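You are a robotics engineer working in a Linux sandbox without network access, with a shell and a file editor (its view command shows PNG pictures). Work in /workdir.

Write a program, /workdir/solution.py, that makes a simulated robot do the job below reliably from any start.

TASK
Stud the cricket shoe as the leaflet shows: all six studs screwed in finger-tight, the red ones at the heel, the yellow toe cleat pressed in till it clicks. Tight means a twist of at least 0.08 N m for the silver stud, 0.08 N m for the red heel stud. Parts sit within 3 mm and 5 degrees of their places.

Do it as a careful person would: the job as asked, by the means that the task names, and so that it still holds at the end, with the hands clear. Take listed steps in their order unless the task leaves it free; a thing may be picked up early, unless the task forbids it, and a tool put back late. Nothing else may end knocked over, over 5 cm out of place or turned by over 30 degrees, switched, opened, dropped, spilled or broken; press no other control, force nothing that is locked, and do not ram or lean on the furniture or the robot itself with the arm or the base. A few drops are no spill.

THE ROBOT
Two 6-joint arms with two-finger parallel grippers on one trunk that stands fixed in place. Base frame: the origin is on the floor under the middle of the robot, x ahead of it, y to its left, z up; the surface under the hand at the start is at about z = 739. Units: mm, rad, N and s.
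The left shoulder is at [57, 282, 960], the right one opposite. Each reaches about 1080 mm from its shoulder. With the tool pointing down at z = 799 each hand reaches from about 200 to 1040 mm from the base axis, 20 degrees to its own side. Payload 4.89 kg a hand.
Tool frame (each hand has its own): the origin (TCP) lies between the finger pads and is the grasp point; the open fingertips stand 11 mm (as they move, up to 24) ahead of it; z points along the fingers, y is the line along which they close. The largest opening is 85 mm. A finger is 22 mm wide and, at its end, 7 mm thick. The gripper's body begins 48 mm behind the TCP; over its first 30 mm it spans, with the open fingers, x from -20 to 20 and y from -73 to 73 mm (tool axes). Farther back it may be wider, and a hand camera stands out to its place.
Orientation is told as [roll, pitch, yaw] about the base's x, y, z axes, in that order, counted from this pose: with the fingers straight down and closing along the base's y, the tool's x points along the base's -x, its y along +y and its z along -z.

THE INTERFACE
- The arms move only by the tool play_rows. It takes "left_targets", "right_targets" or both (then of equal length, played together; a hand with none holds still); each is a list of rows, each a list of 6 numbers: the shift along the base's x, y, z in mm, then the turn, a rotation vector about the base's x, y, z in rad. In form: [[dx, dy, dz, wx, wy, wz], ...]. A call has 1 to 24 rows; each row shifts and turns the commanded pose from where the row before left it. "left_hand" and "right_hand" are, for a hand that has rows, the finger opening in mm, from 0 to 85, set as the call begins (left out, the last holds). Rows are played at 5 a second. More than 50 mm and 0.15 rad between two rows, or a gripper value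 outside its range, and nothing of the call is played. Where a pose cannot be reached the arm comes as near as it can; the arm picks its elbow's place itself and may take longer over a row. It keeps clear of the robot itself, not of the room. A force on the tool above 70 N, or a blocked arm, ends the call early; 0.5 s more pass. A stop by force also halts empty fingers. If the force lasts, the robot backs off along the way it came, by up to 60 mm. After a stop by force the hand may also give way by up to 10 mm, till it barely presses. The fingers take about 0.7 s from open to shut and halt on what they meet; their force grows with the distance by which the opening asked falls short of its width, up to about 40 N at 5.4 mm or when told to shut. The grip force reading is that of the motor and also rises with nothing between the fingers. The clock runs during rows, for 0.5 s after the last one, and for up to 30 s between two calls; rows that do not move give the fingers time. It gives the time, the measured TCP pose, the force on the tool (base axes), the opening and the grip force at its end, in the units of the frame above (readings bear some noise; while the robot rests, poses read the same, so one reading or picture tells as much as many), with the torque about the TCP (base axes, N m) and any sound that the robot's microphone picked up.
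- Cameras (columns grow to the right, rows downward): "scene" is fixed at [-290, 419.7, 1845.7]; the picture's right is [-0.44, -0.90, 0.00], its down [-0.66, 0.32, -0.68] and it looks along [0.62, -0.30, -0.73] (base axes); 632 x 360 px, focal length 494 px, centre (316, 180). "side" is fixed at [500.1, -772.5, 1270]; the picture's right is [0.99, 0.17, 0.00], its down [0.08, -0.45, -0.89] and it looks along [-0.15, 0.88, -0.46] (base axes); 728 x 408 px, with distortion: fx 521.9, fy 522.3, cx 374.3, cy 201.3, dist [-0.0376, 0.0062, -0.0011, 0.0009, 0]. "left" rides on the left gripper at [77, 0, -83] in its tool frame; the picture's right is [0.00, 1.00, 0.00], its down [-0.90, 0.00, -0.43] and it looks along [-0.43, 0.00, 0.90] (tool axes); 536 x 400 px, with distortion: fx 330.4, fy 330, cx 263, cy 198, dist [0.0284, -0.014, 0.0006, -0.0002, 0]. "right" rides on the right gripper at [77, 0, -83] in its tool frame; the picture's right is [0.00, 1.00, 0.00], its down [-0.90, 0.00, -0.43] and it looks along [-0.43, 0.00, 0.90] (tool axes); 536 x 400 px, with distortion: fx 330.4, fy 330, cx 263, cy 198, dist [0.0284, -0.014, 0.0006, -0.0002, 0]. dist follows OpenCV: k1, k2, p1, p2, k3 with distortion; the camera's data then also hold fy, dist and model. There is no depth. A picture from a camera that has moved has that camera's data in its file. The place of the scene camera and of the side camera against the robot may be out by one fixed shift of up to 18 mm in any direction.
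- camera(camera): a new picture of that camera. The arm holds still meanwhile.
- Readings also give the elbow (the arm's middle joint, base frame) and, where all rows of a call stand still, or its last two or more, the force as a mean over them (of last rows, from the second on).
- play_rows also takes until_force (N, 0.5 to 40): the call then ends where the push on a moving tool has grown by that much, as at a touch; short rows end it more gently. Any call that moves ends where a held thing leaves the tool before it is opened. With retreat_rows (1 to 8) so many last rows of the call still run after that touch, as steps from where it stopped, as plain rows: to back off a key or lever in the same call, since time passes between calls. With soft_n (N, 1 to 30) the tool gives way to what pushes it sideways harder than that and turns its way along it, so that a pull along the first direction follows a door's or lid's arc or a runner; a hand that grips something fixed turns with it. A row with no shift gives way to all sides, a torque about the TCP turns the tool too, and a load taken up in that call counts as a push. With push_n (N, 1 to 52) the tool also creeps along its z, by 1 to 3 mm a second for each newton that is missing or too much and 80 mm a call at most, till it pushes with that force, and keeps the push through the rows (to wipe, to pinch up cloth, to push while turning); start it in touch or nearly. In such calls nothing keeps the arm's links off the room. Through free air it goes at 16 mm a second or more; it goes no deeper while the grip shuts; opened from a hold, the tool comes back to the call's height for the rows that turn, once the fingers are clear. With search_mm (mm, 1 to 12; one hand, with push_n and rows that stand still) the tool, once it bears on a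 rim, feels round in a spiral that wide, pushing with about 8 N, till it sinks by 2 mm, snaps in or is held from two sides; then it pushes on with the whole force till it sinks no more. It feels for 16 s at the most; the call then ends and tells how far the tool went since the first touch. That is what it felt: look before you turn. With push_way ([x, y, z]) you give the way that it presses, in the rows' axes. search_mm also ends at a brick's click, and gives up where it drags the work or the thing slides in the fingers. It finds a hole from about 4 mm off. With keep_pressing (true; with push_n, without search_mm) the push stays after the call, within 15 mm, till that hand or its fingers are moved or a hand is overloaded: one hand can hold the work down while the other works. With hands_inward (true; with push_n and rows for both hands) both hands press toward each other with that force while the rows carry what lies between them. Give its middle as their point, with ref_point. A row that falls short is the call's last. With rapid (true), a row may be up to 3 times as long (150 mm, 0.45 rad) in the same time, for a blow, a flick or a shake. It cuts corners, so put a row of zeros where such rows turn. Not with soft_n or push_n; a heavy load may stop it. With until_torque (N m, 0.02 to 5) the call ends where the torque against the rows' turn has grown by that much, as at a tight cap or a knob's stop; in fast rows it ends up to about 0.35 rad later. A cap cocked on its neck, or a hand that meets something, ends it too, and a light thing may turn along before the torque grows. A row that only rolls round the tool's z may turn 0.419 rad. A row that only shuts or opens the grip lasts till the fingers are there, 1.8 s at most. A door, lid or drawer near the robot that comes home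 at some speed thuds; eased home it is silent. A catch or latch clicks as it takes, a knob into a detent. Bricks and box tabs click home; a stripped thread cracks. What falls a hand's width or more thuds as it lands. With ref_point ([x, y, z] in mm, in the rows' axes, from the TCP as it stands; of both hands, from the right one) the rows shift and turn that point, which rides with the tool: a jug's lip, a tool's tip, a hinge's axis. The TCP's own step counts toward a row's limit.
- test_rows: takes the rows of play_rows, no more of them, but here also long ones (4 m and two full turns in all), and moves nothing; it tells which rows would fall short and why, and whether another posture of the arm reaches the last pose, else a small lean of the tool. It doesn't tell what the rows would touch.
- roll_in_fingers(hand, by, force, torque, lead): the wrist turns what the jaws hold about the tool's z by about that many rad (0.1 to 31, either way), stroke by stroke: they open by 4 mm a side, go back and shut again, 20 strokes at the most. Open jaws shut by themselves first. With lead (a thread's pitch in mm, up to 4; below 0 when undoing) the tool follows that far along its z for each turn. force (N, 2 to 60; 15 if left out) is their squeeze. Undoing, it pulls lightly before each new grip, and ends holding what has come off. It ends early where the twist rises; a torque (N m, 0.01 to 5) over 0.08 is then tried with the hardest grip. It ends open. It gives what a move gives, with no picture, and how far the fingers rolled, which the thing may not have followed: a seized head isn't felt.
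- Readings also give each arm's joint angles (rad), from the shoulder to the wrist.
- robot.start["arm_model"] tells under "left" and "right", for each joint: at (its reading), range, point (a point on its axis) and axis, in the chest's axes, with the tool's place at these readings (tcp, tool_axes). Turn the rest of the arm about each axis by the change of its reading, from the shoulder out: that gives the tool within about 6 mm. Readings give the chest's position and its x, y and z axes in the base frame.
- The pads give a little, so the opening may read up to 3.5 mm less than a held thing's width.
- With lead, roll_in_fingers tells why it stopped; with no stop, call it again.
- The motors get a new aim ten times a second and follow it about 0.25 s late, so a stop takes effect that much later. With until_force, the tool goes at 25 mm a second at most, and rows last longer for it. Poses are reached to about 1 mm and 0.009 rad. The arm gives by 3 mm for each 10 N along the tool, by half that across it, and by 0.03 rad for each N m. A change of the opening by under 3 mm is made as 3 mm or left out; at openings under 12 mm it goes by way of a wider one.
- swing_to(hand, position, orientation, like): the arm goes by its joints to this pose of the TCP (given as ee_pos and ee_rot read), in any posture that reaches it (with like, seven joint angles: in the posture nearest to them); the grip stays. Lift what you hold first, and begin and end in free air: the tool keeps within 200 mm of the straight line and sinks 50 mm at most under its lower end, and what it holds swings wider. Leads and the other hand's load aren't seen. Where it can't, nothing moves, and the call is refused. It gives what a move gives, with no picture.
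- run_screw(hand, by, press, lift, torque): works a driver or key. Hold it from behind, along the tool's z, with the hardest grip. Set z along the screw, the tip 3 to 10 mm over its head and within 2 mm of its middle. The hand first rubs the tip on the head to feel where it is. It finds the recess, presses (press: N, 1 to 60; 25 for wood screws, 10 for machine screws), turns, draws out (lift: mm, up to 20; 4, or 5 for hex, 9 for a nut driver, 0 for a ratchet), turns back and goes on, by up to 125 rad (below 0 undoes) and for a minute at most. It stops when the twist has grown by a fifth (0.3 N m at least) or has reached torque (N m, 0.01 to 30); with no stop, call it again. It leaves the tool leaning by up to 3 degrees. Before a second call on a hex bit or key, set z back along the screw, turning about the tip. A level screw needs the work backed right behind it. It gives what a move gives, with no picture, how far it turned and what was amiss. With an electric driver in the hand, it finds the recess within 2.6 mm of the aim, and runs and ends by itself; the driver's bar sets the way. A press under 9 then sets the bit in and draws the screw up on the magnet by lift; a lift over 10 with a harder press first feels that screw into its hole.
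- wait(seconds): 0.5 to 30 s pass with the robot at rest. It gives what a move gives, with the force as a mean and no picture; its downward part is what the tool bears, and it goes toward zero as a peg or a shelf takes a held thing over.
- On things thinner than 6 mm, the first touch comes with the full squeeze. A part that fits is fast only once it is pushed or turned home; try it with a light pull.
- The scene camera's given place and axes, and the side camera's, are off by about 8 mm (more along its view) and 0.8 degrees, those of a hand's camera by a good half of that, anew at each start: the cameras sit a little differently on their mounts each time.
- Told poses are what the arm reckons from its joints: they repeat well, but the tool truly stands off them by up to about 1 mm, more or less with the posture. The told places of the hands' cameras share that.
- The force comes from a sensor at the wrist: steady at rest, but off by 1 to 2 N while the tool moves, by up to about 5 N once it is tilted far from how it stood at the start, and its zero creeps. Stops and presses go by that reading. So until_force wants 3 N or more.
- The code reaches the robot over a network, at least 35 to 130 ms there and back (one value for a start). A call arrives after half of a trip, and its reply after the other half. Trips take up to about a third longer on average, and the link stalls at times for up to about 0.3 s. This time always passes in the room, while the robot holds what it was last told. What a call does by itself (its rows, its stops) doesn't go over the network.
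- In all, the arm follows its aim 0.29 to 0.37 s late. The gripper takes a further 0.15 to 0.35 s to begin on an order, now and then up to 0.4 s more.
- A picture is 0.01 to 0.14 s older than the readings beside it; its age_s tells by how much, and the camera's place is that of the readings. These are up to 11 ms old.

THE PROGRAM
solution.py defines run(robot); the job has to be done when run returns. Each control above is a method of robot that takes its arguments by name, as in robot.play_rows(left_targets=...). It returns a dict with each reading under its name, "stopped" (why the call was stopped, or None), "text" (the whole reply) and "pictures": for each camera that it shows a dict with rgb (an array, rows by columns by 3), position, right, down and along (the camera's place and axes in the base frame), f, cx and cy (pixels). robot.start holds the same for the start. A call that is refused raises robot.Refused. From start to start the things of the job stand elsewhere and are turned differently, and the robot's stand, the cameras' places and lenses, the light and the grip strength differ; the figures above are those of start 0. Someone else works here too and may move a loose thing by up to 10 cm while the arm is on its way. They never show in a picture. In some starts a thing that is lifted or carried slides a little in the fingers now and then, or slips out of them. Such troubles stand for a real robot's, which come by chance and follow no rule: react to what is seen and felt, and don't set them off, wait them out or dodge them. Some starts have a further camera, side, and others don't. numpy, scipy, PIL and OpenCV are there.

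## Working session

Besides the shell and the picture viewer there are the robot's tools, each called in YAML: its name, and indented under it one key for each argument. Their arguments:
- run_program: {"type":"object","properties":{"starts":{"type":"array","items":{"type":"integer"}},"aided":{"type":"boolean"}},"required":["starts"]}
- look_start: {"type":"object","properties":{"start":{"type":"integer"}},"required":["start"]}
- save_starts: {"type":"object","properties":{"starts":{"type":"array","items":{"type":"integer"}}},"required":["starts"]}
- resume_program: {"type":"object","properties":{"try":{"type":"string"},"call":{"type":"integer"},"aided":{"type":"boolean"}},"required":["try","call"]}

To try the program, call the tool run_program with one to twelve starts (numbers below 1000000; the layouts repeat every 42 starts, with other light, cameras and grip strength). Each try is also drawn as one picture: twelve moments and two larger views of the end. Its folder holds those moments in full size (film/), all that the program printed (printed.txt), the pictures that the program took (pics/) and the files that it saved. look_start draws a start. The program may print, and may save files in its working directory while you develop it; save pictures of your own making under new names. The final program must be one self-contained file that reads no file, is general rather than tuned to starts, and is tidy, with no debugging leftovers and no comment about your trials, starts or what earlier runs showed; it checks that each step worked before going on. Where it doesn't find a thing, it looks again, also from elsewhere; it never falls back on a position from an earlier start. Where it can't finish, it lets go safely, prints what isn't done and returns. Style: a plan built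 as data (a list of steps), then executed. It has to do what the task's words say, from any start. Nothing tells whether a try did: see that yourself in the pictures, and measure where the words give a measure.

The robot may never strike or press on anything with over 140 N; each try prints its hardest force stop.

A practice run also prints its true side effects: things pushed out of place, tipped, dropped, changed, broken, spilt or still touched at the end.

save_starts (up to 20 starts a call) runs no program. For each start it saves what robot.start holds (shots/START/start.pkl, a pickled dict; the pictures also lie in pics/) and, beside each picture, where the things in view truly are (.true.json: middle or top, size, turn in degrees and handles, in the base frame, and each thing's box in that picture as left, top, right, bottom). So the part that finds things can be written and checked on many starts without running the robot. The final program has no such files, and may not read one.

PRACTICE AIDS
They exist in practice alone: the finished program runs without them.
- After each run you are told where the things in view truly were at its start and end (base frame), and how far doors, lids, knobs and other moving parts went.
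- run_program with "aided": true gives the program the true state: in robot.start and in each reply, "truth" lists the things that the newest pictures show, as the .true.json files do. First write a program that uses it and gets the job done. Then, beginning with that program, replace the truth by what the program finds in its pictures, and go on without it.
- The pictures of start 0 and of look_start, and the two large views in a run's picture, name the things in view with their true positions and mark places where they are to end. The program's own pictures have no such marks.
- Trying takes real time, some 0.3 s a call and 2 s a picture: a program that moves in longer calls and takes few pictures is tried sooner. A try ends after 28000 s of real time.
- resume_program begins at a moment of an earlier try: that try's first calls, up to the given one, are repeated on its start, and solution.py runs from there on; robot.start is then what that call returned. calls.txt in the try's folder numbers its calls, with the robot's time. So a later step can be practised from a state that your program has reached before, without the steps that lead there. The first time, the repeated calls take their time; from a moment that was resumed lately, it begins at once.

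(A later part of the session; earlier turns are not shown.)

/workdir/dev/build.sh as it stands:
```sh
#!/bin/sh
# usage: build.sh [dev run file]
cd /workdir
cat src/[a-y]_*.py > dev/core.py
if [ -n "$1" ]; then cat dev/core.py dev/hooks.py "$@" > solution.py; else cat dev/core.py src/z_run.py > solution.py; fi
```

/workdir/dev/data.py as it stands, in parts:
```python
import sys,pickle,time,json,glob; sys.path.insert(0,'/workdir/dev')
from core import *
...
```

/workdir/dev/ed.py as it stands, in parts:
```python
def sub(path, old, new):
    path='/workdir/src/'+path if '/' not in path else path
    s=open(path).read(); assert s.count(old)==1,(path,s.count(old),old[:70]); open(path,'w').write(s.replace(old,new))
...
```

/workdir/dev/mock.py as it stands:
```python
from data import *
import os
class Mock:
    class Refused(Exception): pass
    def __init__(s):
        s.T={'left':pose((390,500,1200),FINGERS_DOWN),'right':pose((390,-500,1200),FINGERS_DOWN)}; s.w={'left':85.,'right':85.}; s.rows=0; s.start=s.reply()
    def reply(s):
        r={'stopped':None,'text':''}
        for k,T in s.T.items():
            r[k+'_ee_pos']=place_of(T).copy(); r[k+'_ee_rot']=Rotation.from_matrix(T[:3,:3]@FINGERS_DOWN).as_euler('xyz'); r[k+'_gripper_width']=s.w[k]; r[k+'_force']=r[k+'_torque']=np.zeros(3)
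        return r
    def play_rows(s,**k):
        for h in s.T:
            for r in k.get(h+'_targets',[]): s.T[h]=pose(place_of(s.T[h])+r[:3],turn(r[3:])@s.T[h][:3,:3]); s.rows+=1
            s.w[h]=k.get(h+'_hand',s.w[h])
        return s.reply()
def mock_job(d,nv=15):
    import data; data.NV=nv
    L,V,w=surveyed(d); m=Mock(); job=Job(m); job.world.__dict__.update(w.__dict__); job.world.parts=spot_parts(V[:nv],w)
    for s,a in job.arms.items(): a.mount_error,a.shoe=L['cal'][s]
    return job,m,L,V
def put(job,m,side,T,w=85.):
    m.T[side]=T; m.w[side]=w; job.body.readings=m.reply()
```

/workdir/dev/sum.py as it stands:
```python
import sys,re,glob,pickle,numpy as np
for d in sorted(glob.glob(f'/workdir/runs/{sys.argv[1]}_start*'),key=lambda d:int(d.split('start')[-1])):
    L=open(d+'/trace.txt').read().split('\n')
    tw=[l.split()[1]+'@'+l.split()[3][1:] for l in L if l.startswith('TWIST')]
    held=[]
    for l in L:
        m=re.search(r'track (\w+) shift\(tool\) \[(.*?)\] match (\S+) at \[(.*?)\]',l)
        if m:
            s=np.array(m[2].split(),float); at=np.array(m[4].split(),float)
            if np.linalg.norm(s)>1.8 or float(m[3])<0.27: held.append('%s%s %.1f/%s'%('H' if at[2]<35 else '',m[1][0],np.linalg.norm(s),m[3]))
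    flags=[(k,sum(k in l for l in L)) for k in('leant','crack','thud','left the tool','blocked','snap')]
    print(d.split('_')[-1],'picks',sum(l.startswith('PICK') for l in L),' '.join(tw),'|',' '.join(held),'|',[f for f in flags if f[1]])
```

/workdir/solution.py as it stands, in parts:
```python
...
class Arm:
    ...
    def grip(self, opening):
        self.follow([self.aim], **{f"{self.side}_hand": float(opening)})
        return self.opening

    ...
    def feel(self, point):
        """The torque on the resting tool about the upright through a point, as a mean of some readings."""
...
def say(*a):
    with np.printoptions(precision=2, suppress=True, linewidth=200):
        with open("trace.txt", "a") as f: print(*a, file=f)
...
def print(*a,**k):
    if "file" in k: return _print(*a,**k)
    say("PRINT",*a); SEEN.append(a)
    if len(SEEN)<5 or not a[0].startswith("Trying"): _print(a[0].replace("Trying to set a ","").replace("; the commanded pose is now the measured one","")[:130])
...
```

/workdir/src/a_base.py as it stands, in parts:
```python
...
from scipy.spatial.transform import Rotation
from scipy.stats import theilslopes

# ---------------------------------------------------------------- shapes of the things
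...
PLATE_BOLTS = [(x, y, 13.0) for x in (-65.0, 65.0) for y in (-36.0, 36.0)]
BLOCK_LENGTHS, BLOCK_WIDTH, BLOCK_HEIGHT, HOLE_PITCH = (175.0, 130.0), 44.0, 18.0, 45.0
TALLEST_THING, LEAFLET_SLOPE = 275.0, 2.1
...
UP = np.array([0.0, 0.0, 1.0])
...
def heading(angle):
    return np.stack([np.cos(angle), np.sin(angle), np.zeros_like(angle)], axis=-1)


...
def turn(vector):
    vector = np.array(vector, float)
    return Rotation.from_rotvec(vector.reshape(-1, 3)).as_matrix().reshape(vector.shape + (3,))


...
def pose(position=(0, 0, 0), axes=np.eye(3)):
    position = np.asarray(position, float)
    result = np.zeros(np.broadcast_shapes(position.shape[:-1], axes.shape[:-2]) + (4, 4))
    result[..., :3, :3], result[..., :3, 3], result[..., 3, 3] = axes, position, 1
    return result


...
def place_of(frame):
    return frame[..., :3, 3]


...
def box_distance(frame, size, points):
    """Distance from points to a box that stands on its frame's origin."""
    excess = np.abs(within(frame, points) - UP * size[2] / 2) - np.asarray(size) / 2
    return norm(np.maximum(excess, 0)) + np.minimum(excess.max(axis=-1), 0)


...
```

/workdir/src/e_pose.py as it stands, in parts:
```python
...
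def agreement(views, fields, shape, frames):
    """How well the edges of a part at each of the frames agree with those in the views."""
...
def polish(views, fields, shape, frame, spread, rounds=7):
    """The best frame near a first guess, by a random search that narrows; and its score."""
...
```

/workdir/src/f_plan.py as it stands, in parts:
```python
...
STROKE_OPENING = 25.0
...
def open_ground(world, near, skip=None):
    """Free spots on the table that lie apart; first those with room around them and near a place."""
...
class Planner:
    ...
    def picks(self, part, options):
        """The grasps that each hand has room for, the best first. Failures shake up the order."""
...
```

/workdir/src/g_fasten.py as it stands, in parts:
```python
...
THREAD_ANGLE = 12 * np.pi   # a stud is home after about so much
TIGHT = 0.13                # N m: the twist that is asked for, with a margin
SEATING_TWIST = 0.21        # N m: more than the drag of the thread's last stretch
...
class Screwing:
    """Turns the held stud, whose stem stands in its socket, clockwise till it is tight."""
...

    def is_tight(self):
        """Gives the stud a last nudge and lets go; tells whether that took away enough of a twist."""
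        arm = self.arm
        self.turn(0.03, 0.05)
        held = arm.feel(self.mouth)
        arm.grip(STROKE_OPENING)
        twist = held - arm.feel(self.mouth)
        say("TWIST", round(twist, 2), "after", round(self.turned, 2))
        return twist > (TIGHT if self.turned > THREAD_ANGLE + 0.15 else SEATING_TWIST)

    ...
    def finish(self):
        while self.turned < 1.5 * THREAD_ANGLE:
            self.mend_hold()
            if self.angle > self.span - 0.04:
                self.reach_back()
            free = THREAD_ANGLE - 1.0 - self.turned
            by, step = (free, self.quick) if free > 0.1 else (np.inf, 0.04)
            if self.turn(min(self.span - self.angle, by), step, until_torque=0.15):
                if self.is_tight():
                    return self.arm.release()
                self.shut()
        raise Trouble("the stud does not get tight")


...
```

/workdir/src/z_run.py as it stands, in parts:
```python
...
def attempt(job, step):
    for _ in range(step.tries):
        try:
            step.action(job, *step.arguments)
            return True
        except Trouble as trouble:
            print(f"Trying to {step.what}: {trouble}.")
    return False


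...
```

View /workdir/runs/034_start35/film.png

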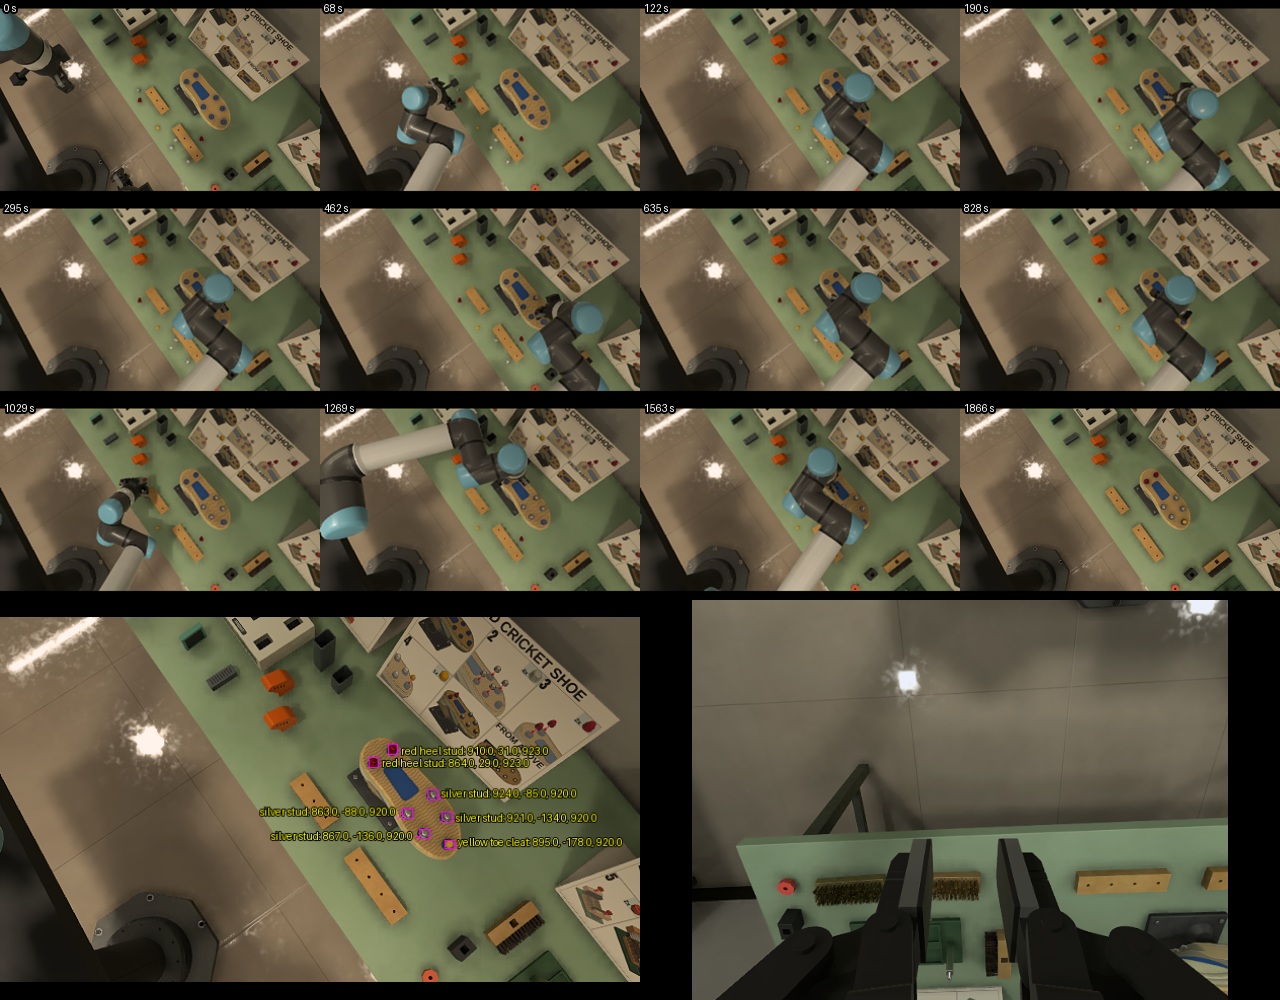

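```bash
cd /workdir && cat > dev/lint.py <<'E'
import ast,sys,re,collections
src=open(sys.argv[1]).read(); t=ast.parse(src)
loads=collections.Counter(); 
for n in ast.walk(t):
    if isinstance(n,ast.Name) and isinstance(n.ctx,ast.Load): loads[n.id]+=1
    if isinstance(n,ast.Attribute) and isinstance(n.ctx,ast.Load): loads[n.attr]+=1
for n in ast.walk(t):
    if isinstance(n,(ast.Import,ast.ImportFrom)):
        for a in n.names:
            if not loads[(a.asname or a.name).split('.')[0]]: print('import',a.name)
    if isinstance(n,(ast.FunctionDef,ast.ClassDef)) and not loads[n.name] and not n.name.startswith('__'): print('def',n.name)
    if isinstance(n,ast.Attribute) and isinstance(n.ctx,ast.Store) and not loads[n.attr]: print('attr',n.attr)
    if isinstance(n,ast.Name) and isinstance(n.ctx,ast.Store) and not loads[n.id] and n.id!='_': print('name',n.id,n.lineno)
    if isinstance(n,ast.FunctionDef):
        l={m.id for m in ast.walk(n) if isinstance(m,ast.Name) and isinstance(m.ctx,ast.Load)}
        for m in ast.walk(n):
            if isinstance(m,ast.Name) and isinstance(m.ctx,ast.Store) and m.id not in l and m.id!='_': print('local',n.name,m.id)
        for a in n.args.args:
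            if a.arg not in l and a.arg not in('self','_'): print('arg',n.name,a.arg)
import builtins
stores={m.id for m in ast.walk(t) if isinstance(m,ast.Name) and isinstance(m.ctx,ast.Store)}|{m.name for m in ast.walk(t) if isinstance(m,(ast.FunctionDef,ast.ClassDef))}|{m.arg for m in ast.walk(t) if isinstance(m,ast.arg)}|{(a.asname or a.name) for m in ast.walk(t) if isinstance(m,(ast.Import,ast.ImportFrom)) for a in m.names}|{m.name for m in ast.walk(t) if isinstance(m,ast.ExceptHandler)}
for m in ast.walk(t):
    if isinstance(m,ast.Name) and m.id not in stores and not hasattr(builtins,m.id): print('undefined',m.id,m.lineno)
print('long lines',[(i+1,len(l)) for i,l in enumerate(src.split('\n')) if len(l)>120])
E
sh dev/build.sh && python dev/lint.py solution.py
```

```text
import theilslopes
def run
name HOLE_PITCH 40
undefined say 1422
long lines [(870, 123), (875, 126), (988, 126), (1046, 122), (1104, 121), (1294, 121), (1588, 122)]
```

```bash
cd /workdir && for n in 870 875 988 1046 1104 1294 1588; do sed -n "${n}p" solution.py; done; cat dev/ed.py; grep -n "paper\|Trouble" src/d_survey.py | head
```

```text
        match = cv2.filter2D(wood, -1, inside / inside.sum() - 0.5 * around / around.sum(), borderType=cv2.BORDER_CONSTANT)
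        if match > 0.7 and all(size != known and box_distance(other, known, place_of(frame)) > 10 for other, known in blocks):
        lines = (heading(around[:, 2::4] if six_sided else beside)[:, :, None] * (low_radius + t * (high_radius - low_radius))
        scores = agreement(views, fields, shape, pose(place_of(frame) + steps[:, :3], turn(steps[:, 3:]) @ frame[:3, :3]))
    return polish(views, fine, shape, max(results, key=lambda result: result[0])[1], (0.12, 0.12, 0.3, 0.03, 0.03, 0.03))
        for spot, pick in product(open_ground(self.world, part.centre, part), sorted(picks, key=lambda pick: pick.cost)):
                options.append((np.sort(cost)[:40].mean() + 10 / len(tools) - (arm is self.arm), arm, tools, sight, cost))
def sub(path, old, new):
    path='/workdir/src/'+path if '/' not in path else path
    s=open(path).read(); assert s.count(old)==1,(path,s.count(old),old[:70]); open(path,'w').write(s.replace(old,new))
def between(path, a, b, new):
    path='/workdir/src/'+path if '/' not in path else path
    s=open(path).read(); assert s.count(a)==1,(path,s.count(a),a); i=s.index(a); j=s.index(b,i) if b else len(s); open(path,'w').write(s[:i]+new+s[j:])
30:        "paper": ramp(light, -0.35, -0.1) * ramp(abs(red), 0.4, 0.3) * ramp(blue, -0.25, -0.15),
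140:    paper = filled & (vote(views, "paper", ground) > 0.4) & (cells[..., 1] > 0) & (abs(cells[..., 0]) < 280)
141:    if paper.any(axis=1).sum() > 30:
142:        foot, (first, last) = front_edge(ground, paper)
```

View /workdir/start0/pics/000_side.png

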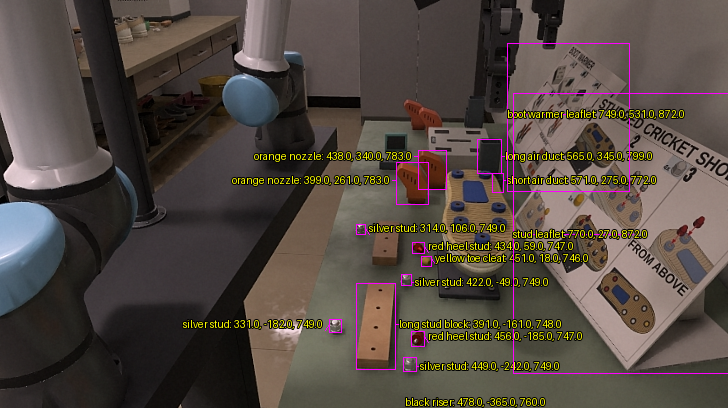

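```bash
cd /workdir && cat > /tmp/e1.py <<'E'
import sys; sys.path.insert(0,'/workdir/dev')
from ed import *
sub('a_base.py','from scipy.stats import theilslopes\n','')
sub('a_base.py','BLOCK_LENGTHS, BLOCK_WIDTH, BLOCK_HEIGHT, HOLE_PITCH = (175.0, 130.0), 44.0, 18.0, 45.0','BLOCK_LENGTHS, BLOCK_WIDTH, BLOCK_HEIGHT = (175.0, 130.0), 44.0, 18.0')
sub('d_survey.py','''        match = cv2.filter2D(wood, -1, inside / inside.sum() - 0.5 * around / around.sum(), borderType=cv2.BORDER_CONSTANT)
''','''        template = inside / inside.sum() - 0.5 * around / around.sum()
        match = cv2.filter2D(wood, -1, template, borderType=cv2.BORDER_CONSTANT)
''')
sub('d_survey.py','''        if match > 0.7 and all(size != known and box_distance(other, known, place_of(frame)) > 10 for other, known in blocks):
''','''        is_new = all(size != known and box_distance(other, known, place_of(frame)) > 10 for other, known in blocks)
        if match > 0.7 and is_new:
''')
sub('e_pose.py','''        lines = (heading(around[:, 2::4] if six_sided else beside)[:, :, None] * (low_radius + t * (high_radius - low_radius))
                 + UP * (low + t * (high - low)))
''','''        outward = heading(around[:, 2::4] if six_sided else beside)[:, :, None]
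        lines = outward * (low_radius + t * (high_radius - low_radius)) + UP * (low + t * (high - low))
''')
sub('e_pose.py','''        scores = agreement(views, fields, shape, pose(place_of(frame) + steps[:, :3], turn(steps[:, 3:]) @ frame[:3, :3]))
''','''        frames = pose(place_of(frame) + steps[:, :3], turn(steps[:, 3:]) @ frame[:3, :3])
        scores = agreement(views, fields, shape, frames)
''')
sub('e_pose.py','''    return polish(views, fine, shape, max(results, key=lambda result: result[0])[1], (0.12, 0.12, 0.3, 0.03, 0.03, 0.03))
''','''    _, frame = max(results, key=lambda result: result[0])
    return polish(views, fine, shape, frame, (0.12, 0.12, 0.3, 0.03, 0.03, 0.03))
''')
sub('f_plan.py','''        for spot, pick in product(open_ground(self.world, part.centre, part), sorted(picks, key=lambda pick: pick.cost)):
''','''        picks.sort(key=lambda pick: pick.cost)
        for spot, pick in product(open_ground(self.world, part.centre, part), picks):
''')
sub('h_job.py','''                options.append((np.sort(cost)[:40].mean() + 10 / len(tools) - (arm is self.arm), arm, tools, sight, cost))
''','''                overall = np.sort(cost)[:40].mean() + 10 / len(tools) - (arm is self.arm)
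                options.append((overall, arm, tools, sight, cost))
''')
sub('g_fasten.py','''        say("TWIST", round(twist, 2), "after", round(self.turned, 2))
''','')
sub('g_fasten.py','''    def is_tight(self):
        """Gives the stud a last nudge and lets go; tells whether that took away enough of a twist."""
        arm = self.arm
        self.turn(0.03, 0.05)
        held = arm.feel(self.mouth)
        arm.grip(STROKE_OPENING)
        twist = held - arm.feel(self.mouth)
        return twist > (TIGHT if self.turned > THREAD_ANGLE + 0.15 else SEATING_TWIST)
''','''    def twist(self):
        """Gives the stud a last nudge and lets go; measures the twist that this takes off the wrist."""
        self.turn(0.03, 0.05)
        held = self.arm.feel(self.mouth)
        self.arm.grip(STROKE_OPENING)
        return held - self.arm.feel(self.mouth)
''')
sub('g_fasten.py','''                if self.is_tight():
''','''                if self.twist() > (TIGHT if self.turned > THREAD_ANGLE + 0.15 else SEATING_TWIST):
''')
sub('z_run.py','''        except Trouble as trouble:
''','''        except (Trouble, ValueError) as trouble:    # a fit to pictures that show nothing raises the latter
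''')
E
python /tmp/e1.py && cat >> dev/run5.py <<'E'
_twist=Screwing.twist
def _w(s):
    r=_twist(s); say("TWIST", round(r, 2), "after", round(s.turned, 2)); return r
Screwing.twist=_w
E
sh dev/build.sh && python dev/lint.py solution.py; cp solution.py dev/final_v1.py; sh dev/build.sh src/z_run.py dev/run5.py; python dev/lint.py solution.py | grep undefined; du -sh runs; df -h . | tail -1
```

```text
def run
long lines []
6.0G	runs
/dev/vda        252G  8.0G   74G  10% /
```

run_program:
  starts: [4200,4201,4202,4203,4204,4205,4206,4207,4208,4209]
  aided: true

```text
start 4200: the program ran to its end; ended at 1313 s after 600 calls; force stops 0; side effects: none; picture: runs/035_start4200/film.png
truly, at the start (base frame, mm): silver stud middle [314.0, 106.0, 759.0], turned 20.0 degrees; silver stud middle [422.0, -49.0, 759.0], turned -107.0 degrees; silver stud middle [331.0, -182.0, 759.0], turned -40.0 degrees; silver stud middle [449.0, -242.0, 759.0], turned 22.0 degrees; red heel stud middle [434.0, 59.0, 757.0], turned -39.0 degrees; red heel stud middle [456.0, -185.0, 757.0], turned 73.0 degrees; yellow toe cleat middle [451.0, 18.0, 756.0], turned -40.0 degrees; long air duct middle [565.0, 345.0, 809.0], turned -82.0 degrees; orange nozzle middle [399.0, 261.0, 793.0], turned -87.0 degrees; orange nozzle middle [438.0, 340.0, 793.0], turned -87.0 degrees; short air duct middle [570.0, 275.0, 782.0], turned -82.0 degrees; short stud block middle [372.0, 68.0, 758.0], turned -85.0 degrees; boot warmer base middle [496.0, 510.0, 777.0], turned -85.0 degrees; black riser middle [478.0, -365.0, 770.0], turned -81.0 degrees; filter hood middle [336.0, 436.0, 759.0], turned -85.0 degrees; stud leaflet middle [770.0, 27.0, 881.0], turned -72.0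 degrees
truly, at the end (base frame, mm): silver stud middle [559.0, -112.0, 925.0], turned 144.0 degrees; silver stud middle [505.0, -117.0, 925.0], turned -40.0 degrees; silver stud middle [560.0, -64.0, 925.0], turned 87.0 degrees; silver stud middle [499.0, -69.0, 925.0], turned 141.0 degrees; red heel stud middle [496.0, 48.0, 928.0], turned 33.0 degrees; red heel stud middle [542.0, 52.0, 928.0], turned -26.0 degrees; yellow toe cleat middle [534.0, -157.0, 925.0], turned -150.0 degrees; flat tread brush middle [410.0, -511.0, 769.0], turned -87.0 degrees; charcoal filter middle [326.0, 556.0, 774.0], turned -81.0 degrees; boot warmer base middle [496.0, 510.0, 777.0], turned -85.0 degrees; orange nozzle middle [438.0, 340.0, 793.0], turned -87.0 degrees; filter hood middle [336.0, 436.0, 759.0], turned -85.0 degrees
The shoe is studded.

start 4201: the program ran to its end; ended at 1702 s after 783 calls; force stops 0; side effects: none; picture: runs/035_start4201/film.png
truly, at the start (base frame, mm): silver stud middle [301.0, 114.0, 752.0], turned 157.0 degrees; silver stud middle [399.0, -151.0, 752.0], turned 89.0 degrees; silver stud middle [381.0, -201.0, 752.0], turned -53.0 degrees; silver stud middle [352.0, -341.0, 752.0], turned 88.0 degrees; red heel stud middle [251.0, 58.0, 750.0], turned -123.0 degrees; red heel stud middle [359.0, -289.0, 750.0], turned -18.0 degrees; yellow toe cleat middle [254.0, -32.0, 750.0], turned -157.0 degrees; long air duct middle [553.0, 284.0, 803.0], turned -89.0 degrees; short air duct middle [550.0, 214.0, 775.0], turned -89.0 degrees; orange nozzle middle [427.0, 294.0, 786.0], turned -94.0 degrees; orange nozzle middle [378.0, 221.0, 786.0], turned -94.0 degrees; stud leaflet middle [739.0, -203.0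, 875.0], turned -100.0 degrees; black riser middle [378.0, -410.0, 764.0], turned -88.0 degrees; dark side brush middle [497.0, -450.0, 758.0], turned -92.0 degrees; long stud block middle [317.0, -197.0, 751.0], turned -92.0 degrees
truly, at the end (base frame, mm): silver stud middle [436.0, -119.0, 919.0], turned 137.0 degrees; silver stud middle [436.0, -167.0, 919.0], turned -162.0 degrees; silver stud middle [490.0, -169.0, 919.0], turned 77.0 degrees; silver stud middle [497.0, -121.0, 919.0], turned -99.0 degrees; red heel stud middle [494.0, -4.0, 921.0], turned 90.0 degrees; red heel stud middle [448.0, -2.0, 921.0], turned -28.0 degrees; yellow toe cleat middle [460.0, -211.0, 918.0], turned -174.0 degrees; black riser middle [378.0, -410.0, 764.0], turned -88.0 degrees; boot warmer base middle [505.0, 456.0, 770.0], turned -92.0 degrees
silver stud in the near ball socket: the silver part is not seen in front of the fingers.
silver stud in the near front socket: no silver part is where one was seen.
red stud in the near heel socket: the red part will not stand.
The shoe is studded.

start 4202: the program ran to its end; ended at 1344 s after 606 calls; force stops 0; side effects: none; picture: runs/035_start4202/film.png
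truly, at the start (base frame, mm): silver stud middle [407.0, 180.0, 747.0], turned 173.0 degrees; silver stud middle [448.0, -20.0, 747.0], turned 6.0 degrees; silver stud middle [305.0, -94.0, 747.0], turned 75.0 degrees; silver stud middle [406.0, -229.0, 747.0], turned 37.0 degrees; red heel stud middle [316.0, 96.0, 745.0], turned 117.0 degrees; red heel stud middle [420.0, -115.0, 745.0], turned 80.0 degrees; yellow toe cleat middle [404.0, 56.0, 745.0], turned 169.0 degrees; long air duct middle [548.0, 398.0, 798.0], turned -82.0 degrees; orange nozzle middle [383.0, 314.0, 781.0], turned -87.0 degrees; short air duct middle [554.0, 329.0, 770.0], turned -82.0 degrees; orange nozzle middle [421.0, 392.0, 781.0], turned -87.0 degrees; long stud block middle [378.0, -109.0, 746.0], turned -85.0 degrees
truly, at the end (base frame, mm): silver stud middle [485.0, -16.0, 914.0], turned -30.0 degrees; silver stud middle [491.0, -64.0, 914.0], turned -112.0 degrees; silver stud middle [546.0, -11.0, 914.0], turned -150.0 degrees; silver stud middle [545.0, -59.0, 914.0], turned -153.0 degrees; red heel stud middle [527.0, 105.0, 916.0], turned -22.0 degrees; red heel stud middle [481.0, 101.0, 916.0], turned -143.0 degrees; yellow toe cleat middle [521.0, -104.0, 913.0], turned -83.0 degrees; orange nozzle middle [421.0, 392.0, 781.0], turned -87.0 degrees; flat tread brush middle [399.0, -458.0, 757.0], turned -87.0 degrees; boot warmer base middle [478.0, 563.0, 765.0], turned -85.0 degrees; long air duct middle [548.0, 398.0, 798.0], turned -82.0 degrees
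The shoe is studded.

start 4203: the program ran to its end; ended at 1407 s after 657 calls; force stops 0; side effects: none; picture: runs/035_start4203/film.png
truly, at the start (base frame, mm): silver stud middle [435.0, 121.0, 743.0], turned 97.0 degrees; silver stud middle [521.0, -69.0, 743.0], turned -103.0 degrees; silver stud middle [543.0, -121.0, 743.0], turned 145.0 degrees; silver stud middle [489.0, -301.0, 743.0], turned 16.0 degrees; red heel stud middle [567.0, 54.0, 741.0], turned 93.0 degrees; red heel stud middle [398.0, -235.0, 741.0], turned -7.0 degrees; yellow toe cleat middle [439.0, 57.0, 741.0], turned 120.0 degrees; orange nozzle middle [606.0, 295.0, 778.0], turned -99.0 degrees; orange nozzle middle [552.0, 226.0, 778.0], turned -99.0 degrees; long air duct middle [731.0, 275.0, 794.0], turned -94.0 degrees; long stud block middle [471.0, -182.0, 743.0], turned -100.0 degrees; black riser middle [506.0, -403.0, 755.0], turned -93.0 degrees
truly, at the end (base frame, mm): silver stud middle [645.0, -125.0, 910.0], turned -152.0 degrees; silver stud middle [635.0, -172.0, 910.0], turned 25.0 degrees; silver stud middle [581.0, -165.0, 910.0], turned -40.0 degrees; silver stud middle [585.0, -117.0, 910.0], turned -155.0 degrees; red heel stud middle [605.0, -2.0, 912.0], turned -25.0 degrees; red heel stud middle [651.0, -7.0, 912.0], turned -26.0 degrees; yellow toe cleat middle [602.0, -211.0, 909.0], turned -31.0 degrees; flat tread brush middle [410.0, -533.0, 754.0], turned -99.0 degrees
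The shoe is studded.

start 4204: the program ran to its end; ended at 1218 s after 572 calls; force stops 0; side effects: none; picture: runs/035_start4204/film.png
truly, at the start (base frame, mm): silver stud middle [338.0, 259.0, 746.0], turned -113.0 degrees; silver stud middle [287.0, -21.0, 746.0], turned 66.0 degrees; silver stud middle [270.0, -74.0, 746.0], turned -16.0 degrees; silver stud middle [401.0, -141.0, 746.0], turned 66.0 degrees; red heel stud middle [381.0, 131.0, 744.0], turned -99.0 degrees; red heel stud middle [276.0, -112.0, 744.0], turned 59.0 degrees; yellow toe cleat middle [243.0, 110.0, 743.0], turned -175.0 degrees; long air duct middle [529.0, 410.0, 796.0], turned -84.0 degrees; orange nozzle middle [402.0, 409.0, 780.0], turned -89.0 degrees; stud leaflet middle [668.0, 31.0, 869.0], turned -99.0 degrees; short air duct middle [533.0, 340.0, 769.0], turned -84.0 degrees; orange nozzle middle [361.0, 332.0, 780.0], turned -89.0 degrees; long stud block middle [339.0, -90.0, 745.0], turned -87.0 degrees; boot warmer base middle [466.0, 577.0, 764.0], turned -87.0 degrees
truly, at the end (base frame, mm): silver stud middle [510.0, 2.0, 912.0], turned 30.0 degrees; silver stud middle [454.0, -49.0, 912.0], turned 23.0 degrees; silver stud middle [449.0, -1.0, 912.0], turned 27.0 degrees; silver stud middle [508.0, -46.0, 912.0], turned -95.0 degrees; red heel stud middle [451.0, 116.0, 915.0], turned -22.0 degrees; red heel stud middle [497.0, 118.0, 915.0], turned 160.0 degrees; yellow toe cleat middle [482.0, -91.0, 912.0], turned 157.0 degrees; orange nozzle middle [402.0, 409.0, 780.0], turned -89.0 degrees; long air duct middle [529.0, 410.0, 796.0], turned -84.0 degrees; boot warmer base middle [466.0, 577.0, 764.0], turned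 -87.0 degrees
The shoe is studded.

start 4205: the program ran to its end; ended at 1522 s after 760 calls; force stops 0; side effects: none; picture: runs/035_start4205/film.png
truly, at the start (base frame, mm): silver stud middle [729.0, 215.0, 750.0], turned 55.0 degrees; silver stud middle [635.0, -64.0, 750.0], turned -169.0 degrees; silver stud middle [653.0, -196.0, 750.0], turned -87.0 degrees; silver stud middle [642.0, -265.0, 750.0], turned 6.0 degrees; red heel stud middle [666.0, 119.0, 748.0], turned -176.0 degrees; red heel stud middle [610.0, -222.0, 748.0], turned -22.0 degrees; yellow toe cleat middle [778.0, 43.0, 747.0], turned -69.0 degrees; orange nozzle middle [787.0, 278.0, 784.0], turned -98.0 degrees; orange clamp knob middle [660.0, -353.0, 748.0], turned -96.0 degrees; orange nozzle middle [839.0, 348.0, 784.0], turned -98.0 degrees; filter hood middle [757.0, 461.0, 750.0], turned -96.0 degrees; black riser middle [751.0, -352.0, 761.0], turned -92.0 degrees; long stud block middle [702.0, -136.0, 749.0], turned -96.0 degrees; flat tread brush middle [657.0, -483.0, 760.0], turned -98.0 degrees
truly, at the end (base frame, mm): silver stud middle [822.0, -113.0, 916.0], turned -168.0 degrees; silver stud middle [885.0, -71.0, 916.0], turned -8.0 degrees; silver stud middle [825.0, -65.0, 916.0], turned -95.0 degrees; silver stud middle [875.0, -118.0, 916.0], turned -108.0 degrees; red heel stud middle [889.0, 46.0, 919.0], turned -175.0 degrees; red heel stud middle [843.0, 51.0, 919.0], turned -85.0 degrees; yellow toe cleat middle [843.0, -158.0, 916.0], turned -166.0 degrees
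silver stud in the near ball socket: no silver part is where one was seen.
The shoe is studded.

start 4206: the program ran to its end; ended at 1558 s after 727 calls; force stops 0; side effects: none; picture: runs/035_start4206/film.png
truly, at the start (base frame, mm): silver stud middle [339.0, 219.0, 745.0], turned -167.0 degrees; silver stud middle [296.0, -16.0, 745.0], turned 48.0 degrees; silver stud middle [413.0, -98.0, 745.0], turned 24.0 degrees; silver stud middle [311.0, -238.0, 745.0], turned 85.0 degrees; red heel stud middle [304.0, 110.0, 743.0], turned 29.0 degrees; red heel stud middle [420.0, -168.0, 743.0], turned -124.0 degrees; yellow toe cleat middle [425.0, 88.0, 743.0], turned 51.0 degrees; light switch rocker middle [920.0, -368.0, 1238.0], turned to 7.0 degrees (shut -7.0, open 7.0); stud leaflet middle [778.0, -67.0, 868.0], turned -81.0 degrees; long air duct middle [557.0, 361.0, 796.0], turned -87.0 degrees; dark side brush middle [534.0, -374.0, 751.0], turned -90.0 degrees; short air duct middle [557.0, 291.0, 768.0], turned -87.0 degrees; orange nozzle middle [430.0, 366.0, 779.0], turned -92.0 degrees; orange nozzle middle [385.0, 291.0, 779.0], turned -92.0 degrees; black riser middle [413.0, -340.0, 757.0], turned -86.0 degrees
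truly, at the end (base frame, mm): silver stud middle [519.0, -46.0, 912.0], turned -95.0 degrees; silver stud middle [514.0, -94.0, 912.0], turned -158.0 degrees; silver stud middle [460.0, -94.0, 912.0], turned -100.0 degrees; silver stud middle [458.0, -46.0, 912.0], turned -37.0 degrees; red heel stud middle [464.0, 71.0, 914.0], turned -22.0 degrees; red heel stud middle [510.0, 71.0, 914.0], turned -25.0 degrees; yellow toe cleat middle [486.0, -137.0, 911.0], turned 153.0 degrees; orange nozzle middle [430.0, 366.0, 779.0], turned -92.0 degrees
truly, parts that move: light switch rocker turns from -7 (shut) to 7 (open) degrees: 7 at the start, 7 to 7 on the way, 7 at the end
silver stud in the far front socket: the left hand was stopped: stopped in row 3 (left hand): the held thing left the tool.
red stud in the far heel socket: no red part is where one was seen.
The shoe is studded.

start 4207: the program ran to its end; ended at 1754 s after 887 calls; force stops 0; side effects: none; picture: runs/035_start4207/film.png
truly, at the start (base frame, mm): silver stud middle [702.0, 115.0, 760.0], turned -41.0 degrees; silver stud middle [685.0, -95.0, 760.0], turned 21.0 degrees; silver stud middle [694.0, -159.0, 760.0], turned 121.0 degrees; silver stud middle [551.0, -240.0, 760.0], turned -58.0 degrees; red heel stud middle [711.0, -7.0, 759.0], turned -164.0 degrees; red heel stud middle [658.0, -234.0, 758.0], turned -77.0 degrees; yellow toe cleat middle [705.0, -42.0, 757.0], turned 163.0 degrees; long stud block middle [618.0, -179.0, 759.0], turned -93.0 degrees; black riser middle [676.0, -392.0, 771.0], turned -89.0 degrees; orange clamp knob middle [585.0, -397.0, 758.0], turned -93.0 degrees; orange nozzle middle [684.0, 239.0, 794.0], turned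 -95.0 degrees; dark side brush middle [794.0, -434.0, 766.0], turned -93.0 degrees; flat tread brush middle [588.0, -528.0, 770.0], turned -95.0 degrees; short stud block middle [630.0, 51.0, 759.0], turned -93.0 degrees
truly, at the end (base frame, mm): silver stud middle [790.0, -153.0, 926.0], turned 130.0 degrees; silver stud middle [737.0, -102.0, 926.0], turned 83.0 degrees; silver stud middle [736.0, -150.0, 926.0], turned -170.0 degrees; silver stud middle [798.0, -106.0, 926.0], turned 133.0 degrees; red heel stud middle [796.0, 12.0, 929.0], turned -172.0 degrees; red heel stud middle [751.0, 14.0, 929.0], turned -35.0 degrees; yellow toe cleat middle [760.0, -195.0, 926.0], turned -157.0 degrees
silver stud in the far ball socket: the silver part will not stand.
The shoe is studded.

start 4208: the program ran to its end; ended at 1309 s after 637 calls; force stops 0; side effects: none; picture: runs/035_start4208/film.png
truly, at the start (base frame, mm): silver stud middle [720.0, 142.0, 745.0], turned -96.0 degrees; silver stud middle [648.0, -51.0, 745.0], turned 149.0 degrees; silver stud middle [708.0, -124.0, 743.0], turned -90.0 degrees; silver stud middle [619.0, -255.0, 743.0], turned 100.0 degrees; red heel stud middle [741.0, 99.0, 743.0], turned -119.0 degrees; red heel stud middle [750.0, -159.0, 743.0], turned -175.0 degrees; yellow toe cleat middle [733.0, 1.0, 743.0], turned 141.0 degrees; long stud block middle [665.0, -170.0, 744.0], turned -70.0 degrees; orange nozzle middle [692.0, 268.0, 779.0], turned -87.0 degrees
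truly, at the end (base frame, mm): silver stud middle [854.0, -105.0, 911.0], turned 73.0 degrees; silver stud middle [800.0, -110.0, 911.0], turned 11.0 degrees; silver stud middle [794.0, -62.0, 911.0], turned -45.0 degrees; silver stud middle [855.0, -57.0, 911.0], turned 15.0 degrees; red heel stud middle [790.0, 55.0, 914.0], turned -35.0 degrees; red heel stud middle [836.0, 59.0, 914.0], turned -25.0 degrees; yellow toe cleat middle [830.0, -150.0, 911.0], turned -157.0 degrees
The shoe is studded.

start 4209: the program ran to its end; ended at 1459 s after 706 calls; force stops 0; side effects: none; picture: runs/035_start4209/film.png
truly, at the start (base frame, mm): silver stud middle [367.0, 136.0, 743.0], turned -2.0 degrees; silver stud middle [334.0, -137.0, 745.0], turned 82.0 degrees; silver stud middle [299.0, -187.0, 745.0], turned 172.0 degrees; silver stud middle [324.0, -298.0, 745.0], turned 167.0 degrees; red heel stud middle [375.0, -41.0, 743.0], turned -75.0 degrees; red heel stud middle [436.0, -239.0, 743.0], turned -140.0 degrees; yellow toe cleat middle [310.0, -93.0, 742.0], turned -151.0 degrees; long air duct middle [588.0, 273.0, 795.0], turned -85.0 degrees; short air duct middle [590.0, 203.0, 768.0], turned -85.0 degrees; orange nozzle middle [418.0, 198.0, 779.0], turned -90.0 degrees; orange nozzle middle [461.0, 275.0, 779.0], turned -90.0 degrees; dark side brush middle [586.0, -462.0, 751.0], turned -88.0 degrees; black riser middle [465.0, -431.0, 756.0], turned -84.0 degrees; short stud block middle [386.0, 38.0, 744.0], turned -77.0 degrees; stud leaflet middle [839.0, -205.0, 868.0], turned -83.0 degrees; boot brush leaflet middle [816.0, -655.0, 868.0], turned -88.0 degrees
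truly, at the end (base frame, mm): silver stud middle [504.0, -185.0, 911.0], turned -168.0 degrees; silver stud middle [501.0, -137.0, 911.0], turned -162.0 degrees; silver stud middle [562.0, -135.0, 911.0], turned -157.0 degrees; silver stud middle [558.0, -183.0, 911.0], turned -97.0 degrees; red heel stud middle [504.0, -20.0, 914.0], turned 147.0 degrees; red heel stud middle [550.0, -18.0, 914.0], turned 29.0 degrees; yellow toe cleat middle [532.0, -227.0, 911.0], turned -128.0 degrees; charcoal filter middle [361.0, 496.0, 760.0], turned -84.0 degrees
silver stud in the near ball socket: the silver part is not seen in front of the fingers.
silver stud in the near front socket: no silver part is where one was seen.
The shoe is studded.
```

```bash
cd /workdir && python dev/sum.py 035 | cut -c1-220; for s in 4207 4201; do echo $s; grep -E "^(=====|PICK|PRINT)|fit_part|TRUE" runs/035_start$s/trace.txt | grep -B22 -A8 "will not stand" | cut -c1-150; done
```

```text
start4200 picks 13 0.29@7.77 0.12@7.61 0.09@7.68 0.24@7.73 0.34@7.79 0.31@7.77 0.33@7.75 0.28@7.76 |  | [('snap', 1)]
start4201 picks 22 0.09@7.6 0.28@7.75 0.24@7.78 0.25@7.79 0.25@7.77 0.22@7.77 0.1@7.63 0.23@7.76 | s 2.7/0.00 s 0.3/0.26 r 1.8/0.58 | [('snap', 1)]
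start4202 picks 13 0.26@7.77 0.26@7.77 0.3@7.77 0.28@8.01 0.18@7.75 0.34@7.78 0.07@7.6 0.26@7.76 |  | [('snap', 1)]
start4203 picks 15 0.25@7.76 0.22@7.78 0.32@7.77 0.12@7.63 0.26@7.77 0.24@7.77 0.02@7.59 0.04@7.68 0.17@7.74 0.33@7.77 |  | [('snap', 1)]
start4204 picks 12 0.27@7.76 0.23@7.78 0.23@7.77 0.27@7.76 0.11@7.63 0.25@7.76 0.32@7.75 |  | [('snap', 1)]
start4205 picks 14 0.14@7.65 0.29@7.76 0.32@7.77 0.14@7.59 0.22@7.77 0.11@7.56 0.24@7.76 0.3@7.77 0.29@7.76 |  | [('snap', 1)]
start4206 picks 17 0.26@7.77 0.12@7.64 0.32@7.76 0.27@7.76 0.31@7.76 0.28@7.76 0.12@7.63 0.24@7.74 | Hr 3.3/0.25 | [('left the tool', 2), ('snap', 1)]
start4207 picks 18 0.24@7.77 0.25@7.77 0.06@7.62 0.2@7.76 0.29@7.79 0.06@7.47 0.18@7.76 0.26@7.79 0.11@7.61 0.23@7.76 0.1@7.68 0.19@7.77 0.25@7.79 | Hr 3.0/0.09 | [('snap', 1)]
start4208 picks 14 0.29@7.77 0.32@7.77 0.11@7.63 0.27@7.76 0.26@7.79 0.25@7.75 0.1@7.62 0.22@7.76 | s 0.4/0.21 Hr 5.0/0.11 | [('snap', 1)]
start4209 picks 16 0.23@7.76 0.31@8.76 0.06@7.6 0.13@7.76 0.23@7.78 0.21@7.75 0.34@7.77 0.21@7.78 0.32@7.81 0.11@7.64 0.17@7.76 0.31@7.77 | Hs 2.2/0.39 s 3.0/0.02 s 0.9/0.25 s 0.7/0.26 Hr 4.5/0.20 r 2.6/0.59 | [('snap', 
4207
===== far ball 64.0
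   > fit_part silver [ 693.83 -158.98  761.41] tilt 4 match 0.47 off guess [-1.38  0.09  1.99]
   TRUE silver [694.0, -159.0, 760.0] yaw 121.0 tilt 0 [750.0, 769.0]
PICK left lean 35 put lean -35 to tilt 0 cost -7.3 open 27 [ 66.   -69.38  11.99]
   TRUE silver [655.0, -152.0, 796.0] yaw 91.0 tilt 6 [785.0, 806.0]
   > fit_part silver [ 676.07 -151.68  762.29] tilt 2 match 0.49 off guess [ 0.3  -1.9   2.87]
   TRUE silver [676.0, -151.0, 760.0] yaw 92.0 tilt 0 [750.0, 770.0]
PICK left lean 24 put lean -24 to tilt 0 cost -7.7 open 27 [ 59.87 -87.58  12.87]
   TRUE silver [659.0, -152.0, 798.0] yaw 90.0 tilt 1 [788.0, 808.0]
   > fit_part silver [ 673.23 -151.69  762.09] tilt 1 match 0.50 off guess [ 1.57 -0.17  2.67]
   TRUE silver [673.0, -151.0, 760.0] yaw 90.0 tilt 0 [750.0, 770.0]
PICK left lean 21 put lean -21 to tilt 0 cost -7.4 open 27 [ 60.06 -90.42  12.67]
   TRUE silver [661.0, -152.0, 799.0] yaw 91.0 tilt 1 [789.0, 809.0]
   > fit_part silver [ 672.76 -151.93  761.96] tilt 2 match 0.49 off guess [ 1.11 -0.4   2.54]
   TRUE silver [673.0, -152.0, 760.0] yaw 91.0 tilt 0 [750.0, 770.0]
PICK left lean 21 put lean -21 to tilt 0 cost -7.5 open 27 [ 60.33 -90.87  12.54]
   TRUE silver [661.0, -151.0, 800.0] yaw 92.0 tilt 0 [790.0, 809.0]
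   > fit_part silver [ 673.23 -152.42  761.69] tilt 2 match 0.51 off guess [1.71 1.11 2.27]
   TRUE silver [673.0, -152.0, 760.0] yaw 92.0 tilt 0 [750.0, 769.0]
PICK left lean 21 put lean -21 to tilt 0 cost -7.5 open 27 [ 60.79 -90.37  12.27]
   TRUE silver [661.0, -152.0, 800.0] yaw 90.0 tilt 0 [790.0, 810.0]
PRINT Trying to set a silver stud in the far ball socket: the silver part will not stand.
===== far ball 271.1
   > fit_part silver [ 551.26 -240.04  762.07] tilt 1 match 0.64 off guess [ 1.45 -2.23  2.65]
   TRUE silver [551.0, -240.0, 760.0] yaw -58.0 tilt 0 [750.0, 769.0]
PICK right lean 0 put lean 0 to tilt 0 cost -7.1 open 27 [ 156.13 -206.41   12.65]
   TRUE silver [785.0, -101.0, 953.0] yaw 133.0 tilt 0 [943.0, 962.0]
   TRUE silver [798.0, -106.0, 931.0] yaw 133.0 tilt 0 [921.0, 941.0]
===== far front 419.4
   > fit_part silver [702.29 114.35 761.28] tilt 1 match 0.62 off guess [-0.57  1.34  1.86]
4201
   TRUE red he [494.0, -4.0, 926.0] yaw 90.0 tilt 0 [914.0, 938.0]
===== near heel 1081.5
   > fit_part red [ 359.25 -289.17  749.72] tilt 96 match 0.51 off guess [-3.33  0.98 -3.1 ]
   TRUE red he [359.0, -289.0, 750.0] yaw -18.0 tilt 99 [740.0, 761.0]
PICK left lean 10 put lean 10 to tilt 99 cost -7.6 open 28 [181.2  -97.38   6.9 ]
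   TRUE red he [348.0, -325.0, 794.0] yaw 108.0 tilt 100 [783.0, 805.0]
   > fit_part red [ 350.25 -332.74  749.57] tilt 96 match 0.49 off guess [ 1.79 -3.29 -3.26]
   TRUE red he [350.0, -332.0, 750.0] yaw 106.0 tilt 99 [740.0, 761.0]
PICK left lean 10 put lean 10 to tilt 99 cost -8.0 open 28 [ 225.19 -104.04    6.74]
   TRUE red he [351.0, -337.0, 794.0] yaw 103.0 tilt 99 [783.0, 804.0]
   > fit_part red [ 348.76 -333.03  749.49] tilt 96 match 0.54 off guess [ 0.41 -1.57 -3.33]
   TRUE red he [349.0, -332.0, 750.0] yaw 106.0 tilt 99 [740.0, 761.0]
PICK left lean 11 put lean 10 to tilt 99 cost -7.9 open 28 [ 225.55 -105.51    6.67]
   TRUE red he [351.0, -337.0, 794.0] yaw 105.0 tilt 99 [783.0, 805.0]
   > fit_part red [ 349.1  -332.49  749.48] tilt 96 match 0.53 off guess [ 0.64 -3.03 -3.34]
   TRUE red he [349.0, -332.0, 750.0] yaw 106.0 tilt 99 [740.0, 761.0]
PICK left lean 10 put lean 10 to tilt 99 cost -7.9 open 28 [ 224.99 -105.2     6.66]
   TRUE red he [351.0, -338.0, 794.0] yaw 109.0 tilt 99 [784.0, 805.0]
   > fit_part red [ 348.46 -332.27  749.52] tilt 96 match 0.52 off guess [-0.   -2.81 -3.31]
   TRUE red he [349.0, -331.0, 750.0] yaw 106.0 tilt 99 [740.0, 761.0]
PICK left lean 10 put lean 10 to tilt 99 cost -7.9 open 28 [ 224.81 -105.85    6.69]
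   TRUE red he [351.0, -337.0, 794.0] yaw 104.0 tilt 99 [783.0, 805.0]
PRINT Trying to set a red stud in the near heel socket: the red part will not stand.
===== near heel 1284.6
   > fit_part red [ 348.62 -332.68  749.59] tilt 96 match 0.52 off guess [ 0.26 -1.22 -3.24]
   TRUE red he [349.0, -332.0, 750.0] yaw 104.0 tilt 99 [740.0, 761.0]
PICK left lean 10 put lean 10 to tilt 99 cost -7.5 open 28 [ 225.21 -105.67    6.76]
   TRUE red he [351.0, -337.0, 794.0] yaw 109.0 tilt 99 [783.0, 805.0]
   > fit_part red [ 348.8  -332.48  749.79] tilt 96 match 0.51 off guess [ 0.34 -3.03 -3.04]
   TRUE red he [349.0, -332.0, 750.0] yaw 106.0 tilt 99 [740.0, 761.0]
PICK right lean 54 put lean -46 to tilt 0 cost 5.3 open 28 [ 225.   -105.5     6.96]
```

```bash
cd /workdir && grep -n "handled" src/*.py dev/*.py | grep -v "core.py\|final_v" ; cat dev/t_mc.py; cat dev/state.py
```

```text
src/b_world.py:34:    handled: bool = False
src/h_job.py:122:        return min(parts, key=lambda part: (part.failures, not part.handled, -world.room(part.centre + UP * 25, part)))
src/h_job.py:161:        part.frame, part.handled = hold, True
dev/run6.py:11:            for p in w.parts: p.handled=False; p.failures+=rnd.uniform(0,.1)
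from mock import *
from multiprocessing import Pool
cv2.setNumThreads(1)
def one(d):
    job,m,L,V=mock_job(d); w=job.world; w.parts=[]; out=[]
    rnd=np.random.default_rng(int(sys.argv[2])); P={k:Planner(w,list(job.arms.values()),s,k) for k,s in(('silver','near front'),('red','near heel'),('yellow','toe'))}
    while len(out)<int(sys.argv[1]):
        k=['silver','red','yellow'][rnd.integers(3)]; tilt=SHAPES[k].resting_tilts[[0,1,2,2,2,3,3,4][rnd.integers(8)]]
        R=Rotation.from_euler('ZYZ',[rnd.uniform(0,6.3),tilt,0 if tilt>1 else rnd.uniform(0,1)]).as_matrix()
        loc=np.array([rnd.uniform(-330,380),rnd.uniform(-260,150),waist_height(k,R)])
        f=pose(apply(w.shoe,[loc])[0],R); on=[s[2] for b,s in w.boxes() if outline_distance(b,s,place_of(f))<-4]
        if on: f[2,3]+=on[0]+.01; loc[2]+=on[0]
        gap=min(box_distance(b,s,apply(f,part_outline(k))).min() for b,s in w.boxes()); cl=w.clutter(loc*(1,1,0))
        if gap<0 or cl<6 or w.shoe_field(loc)<10 or within(w.table_edge,place_of(f))[1]<5: continue
        if gap>8 and cl>25 and rnd.uniform()>(.08 if loc[1]<-70 else .25): continue
        if gap>8 and cl<=25 and rnd.uniform()>.3: continue
        if on and rnd.uniform()>.25: continue
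        p=Part(k,f); w.parts=[p]; t=time.time()
        what='fit' if P[k].fitting_pick(p,f) else 'stand' if P[k].standing_move(p,f) else 'lay' if P[k].laying_move(p) else 'clear' if P[k].clearing_move(p) else 'NONE'
        if what=='NONE':
            w.caution=.1; what='dare' if P[k].clearing_move(p) else what; w.caution=1
        nv=max(len(a.viewpoints(p.centre,(165,215,280,360),steepest=0.8)[0]) for a in job.arms.values()) if loc[1]>-75 else 99
        out.append((d[-7:],k[0],round(np.degrees(tilt)),loc.round().astype(int).tolist(),round(gap),round(float(cl)),what,nv,round(time.time()-t)))
    return out
with Pool(2) as p: R=sum(p.map(one,['/workdir/runs/'+a for a in sys.argv[3:]]),[])
from collections import Counter
print(Counter(r[6] for r in R),'slowest',sorted(r[8] for r in R)[-4:])
for r in R:
    if r[6]=='NONE' or r[7]<3: print(*r)

def restore(robot,d):
    L=pickle.load(open("/workdir/runs/"+d+"/log.pkl","rb")); job=Job(robot)
    for s,a in job.arms.items():
        a.mount_error,a.shoe=L["cal"][s]; job.world.shoe=a.shoe; V=[]
        for v in L["views"][1:15]:
            if v["side"]==s:
                r=v["readings"]; w=View(v["picture"],pose(r[s+'_ee_pos'],Rotation.from_euler('xyz',r[s+'_ee_rot']).as_matrix()@FINGERS_DOWN),r[s+"_gripper_width"])
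                w.frame=w.told@a.mount_error; V.append(w)
        a.table_colour=table_chroma(V,a.shoe); job.overviews[a]=[interpret(v,a.table_colour,a.shoe) for v in V]
    job.map_table(); return job
```

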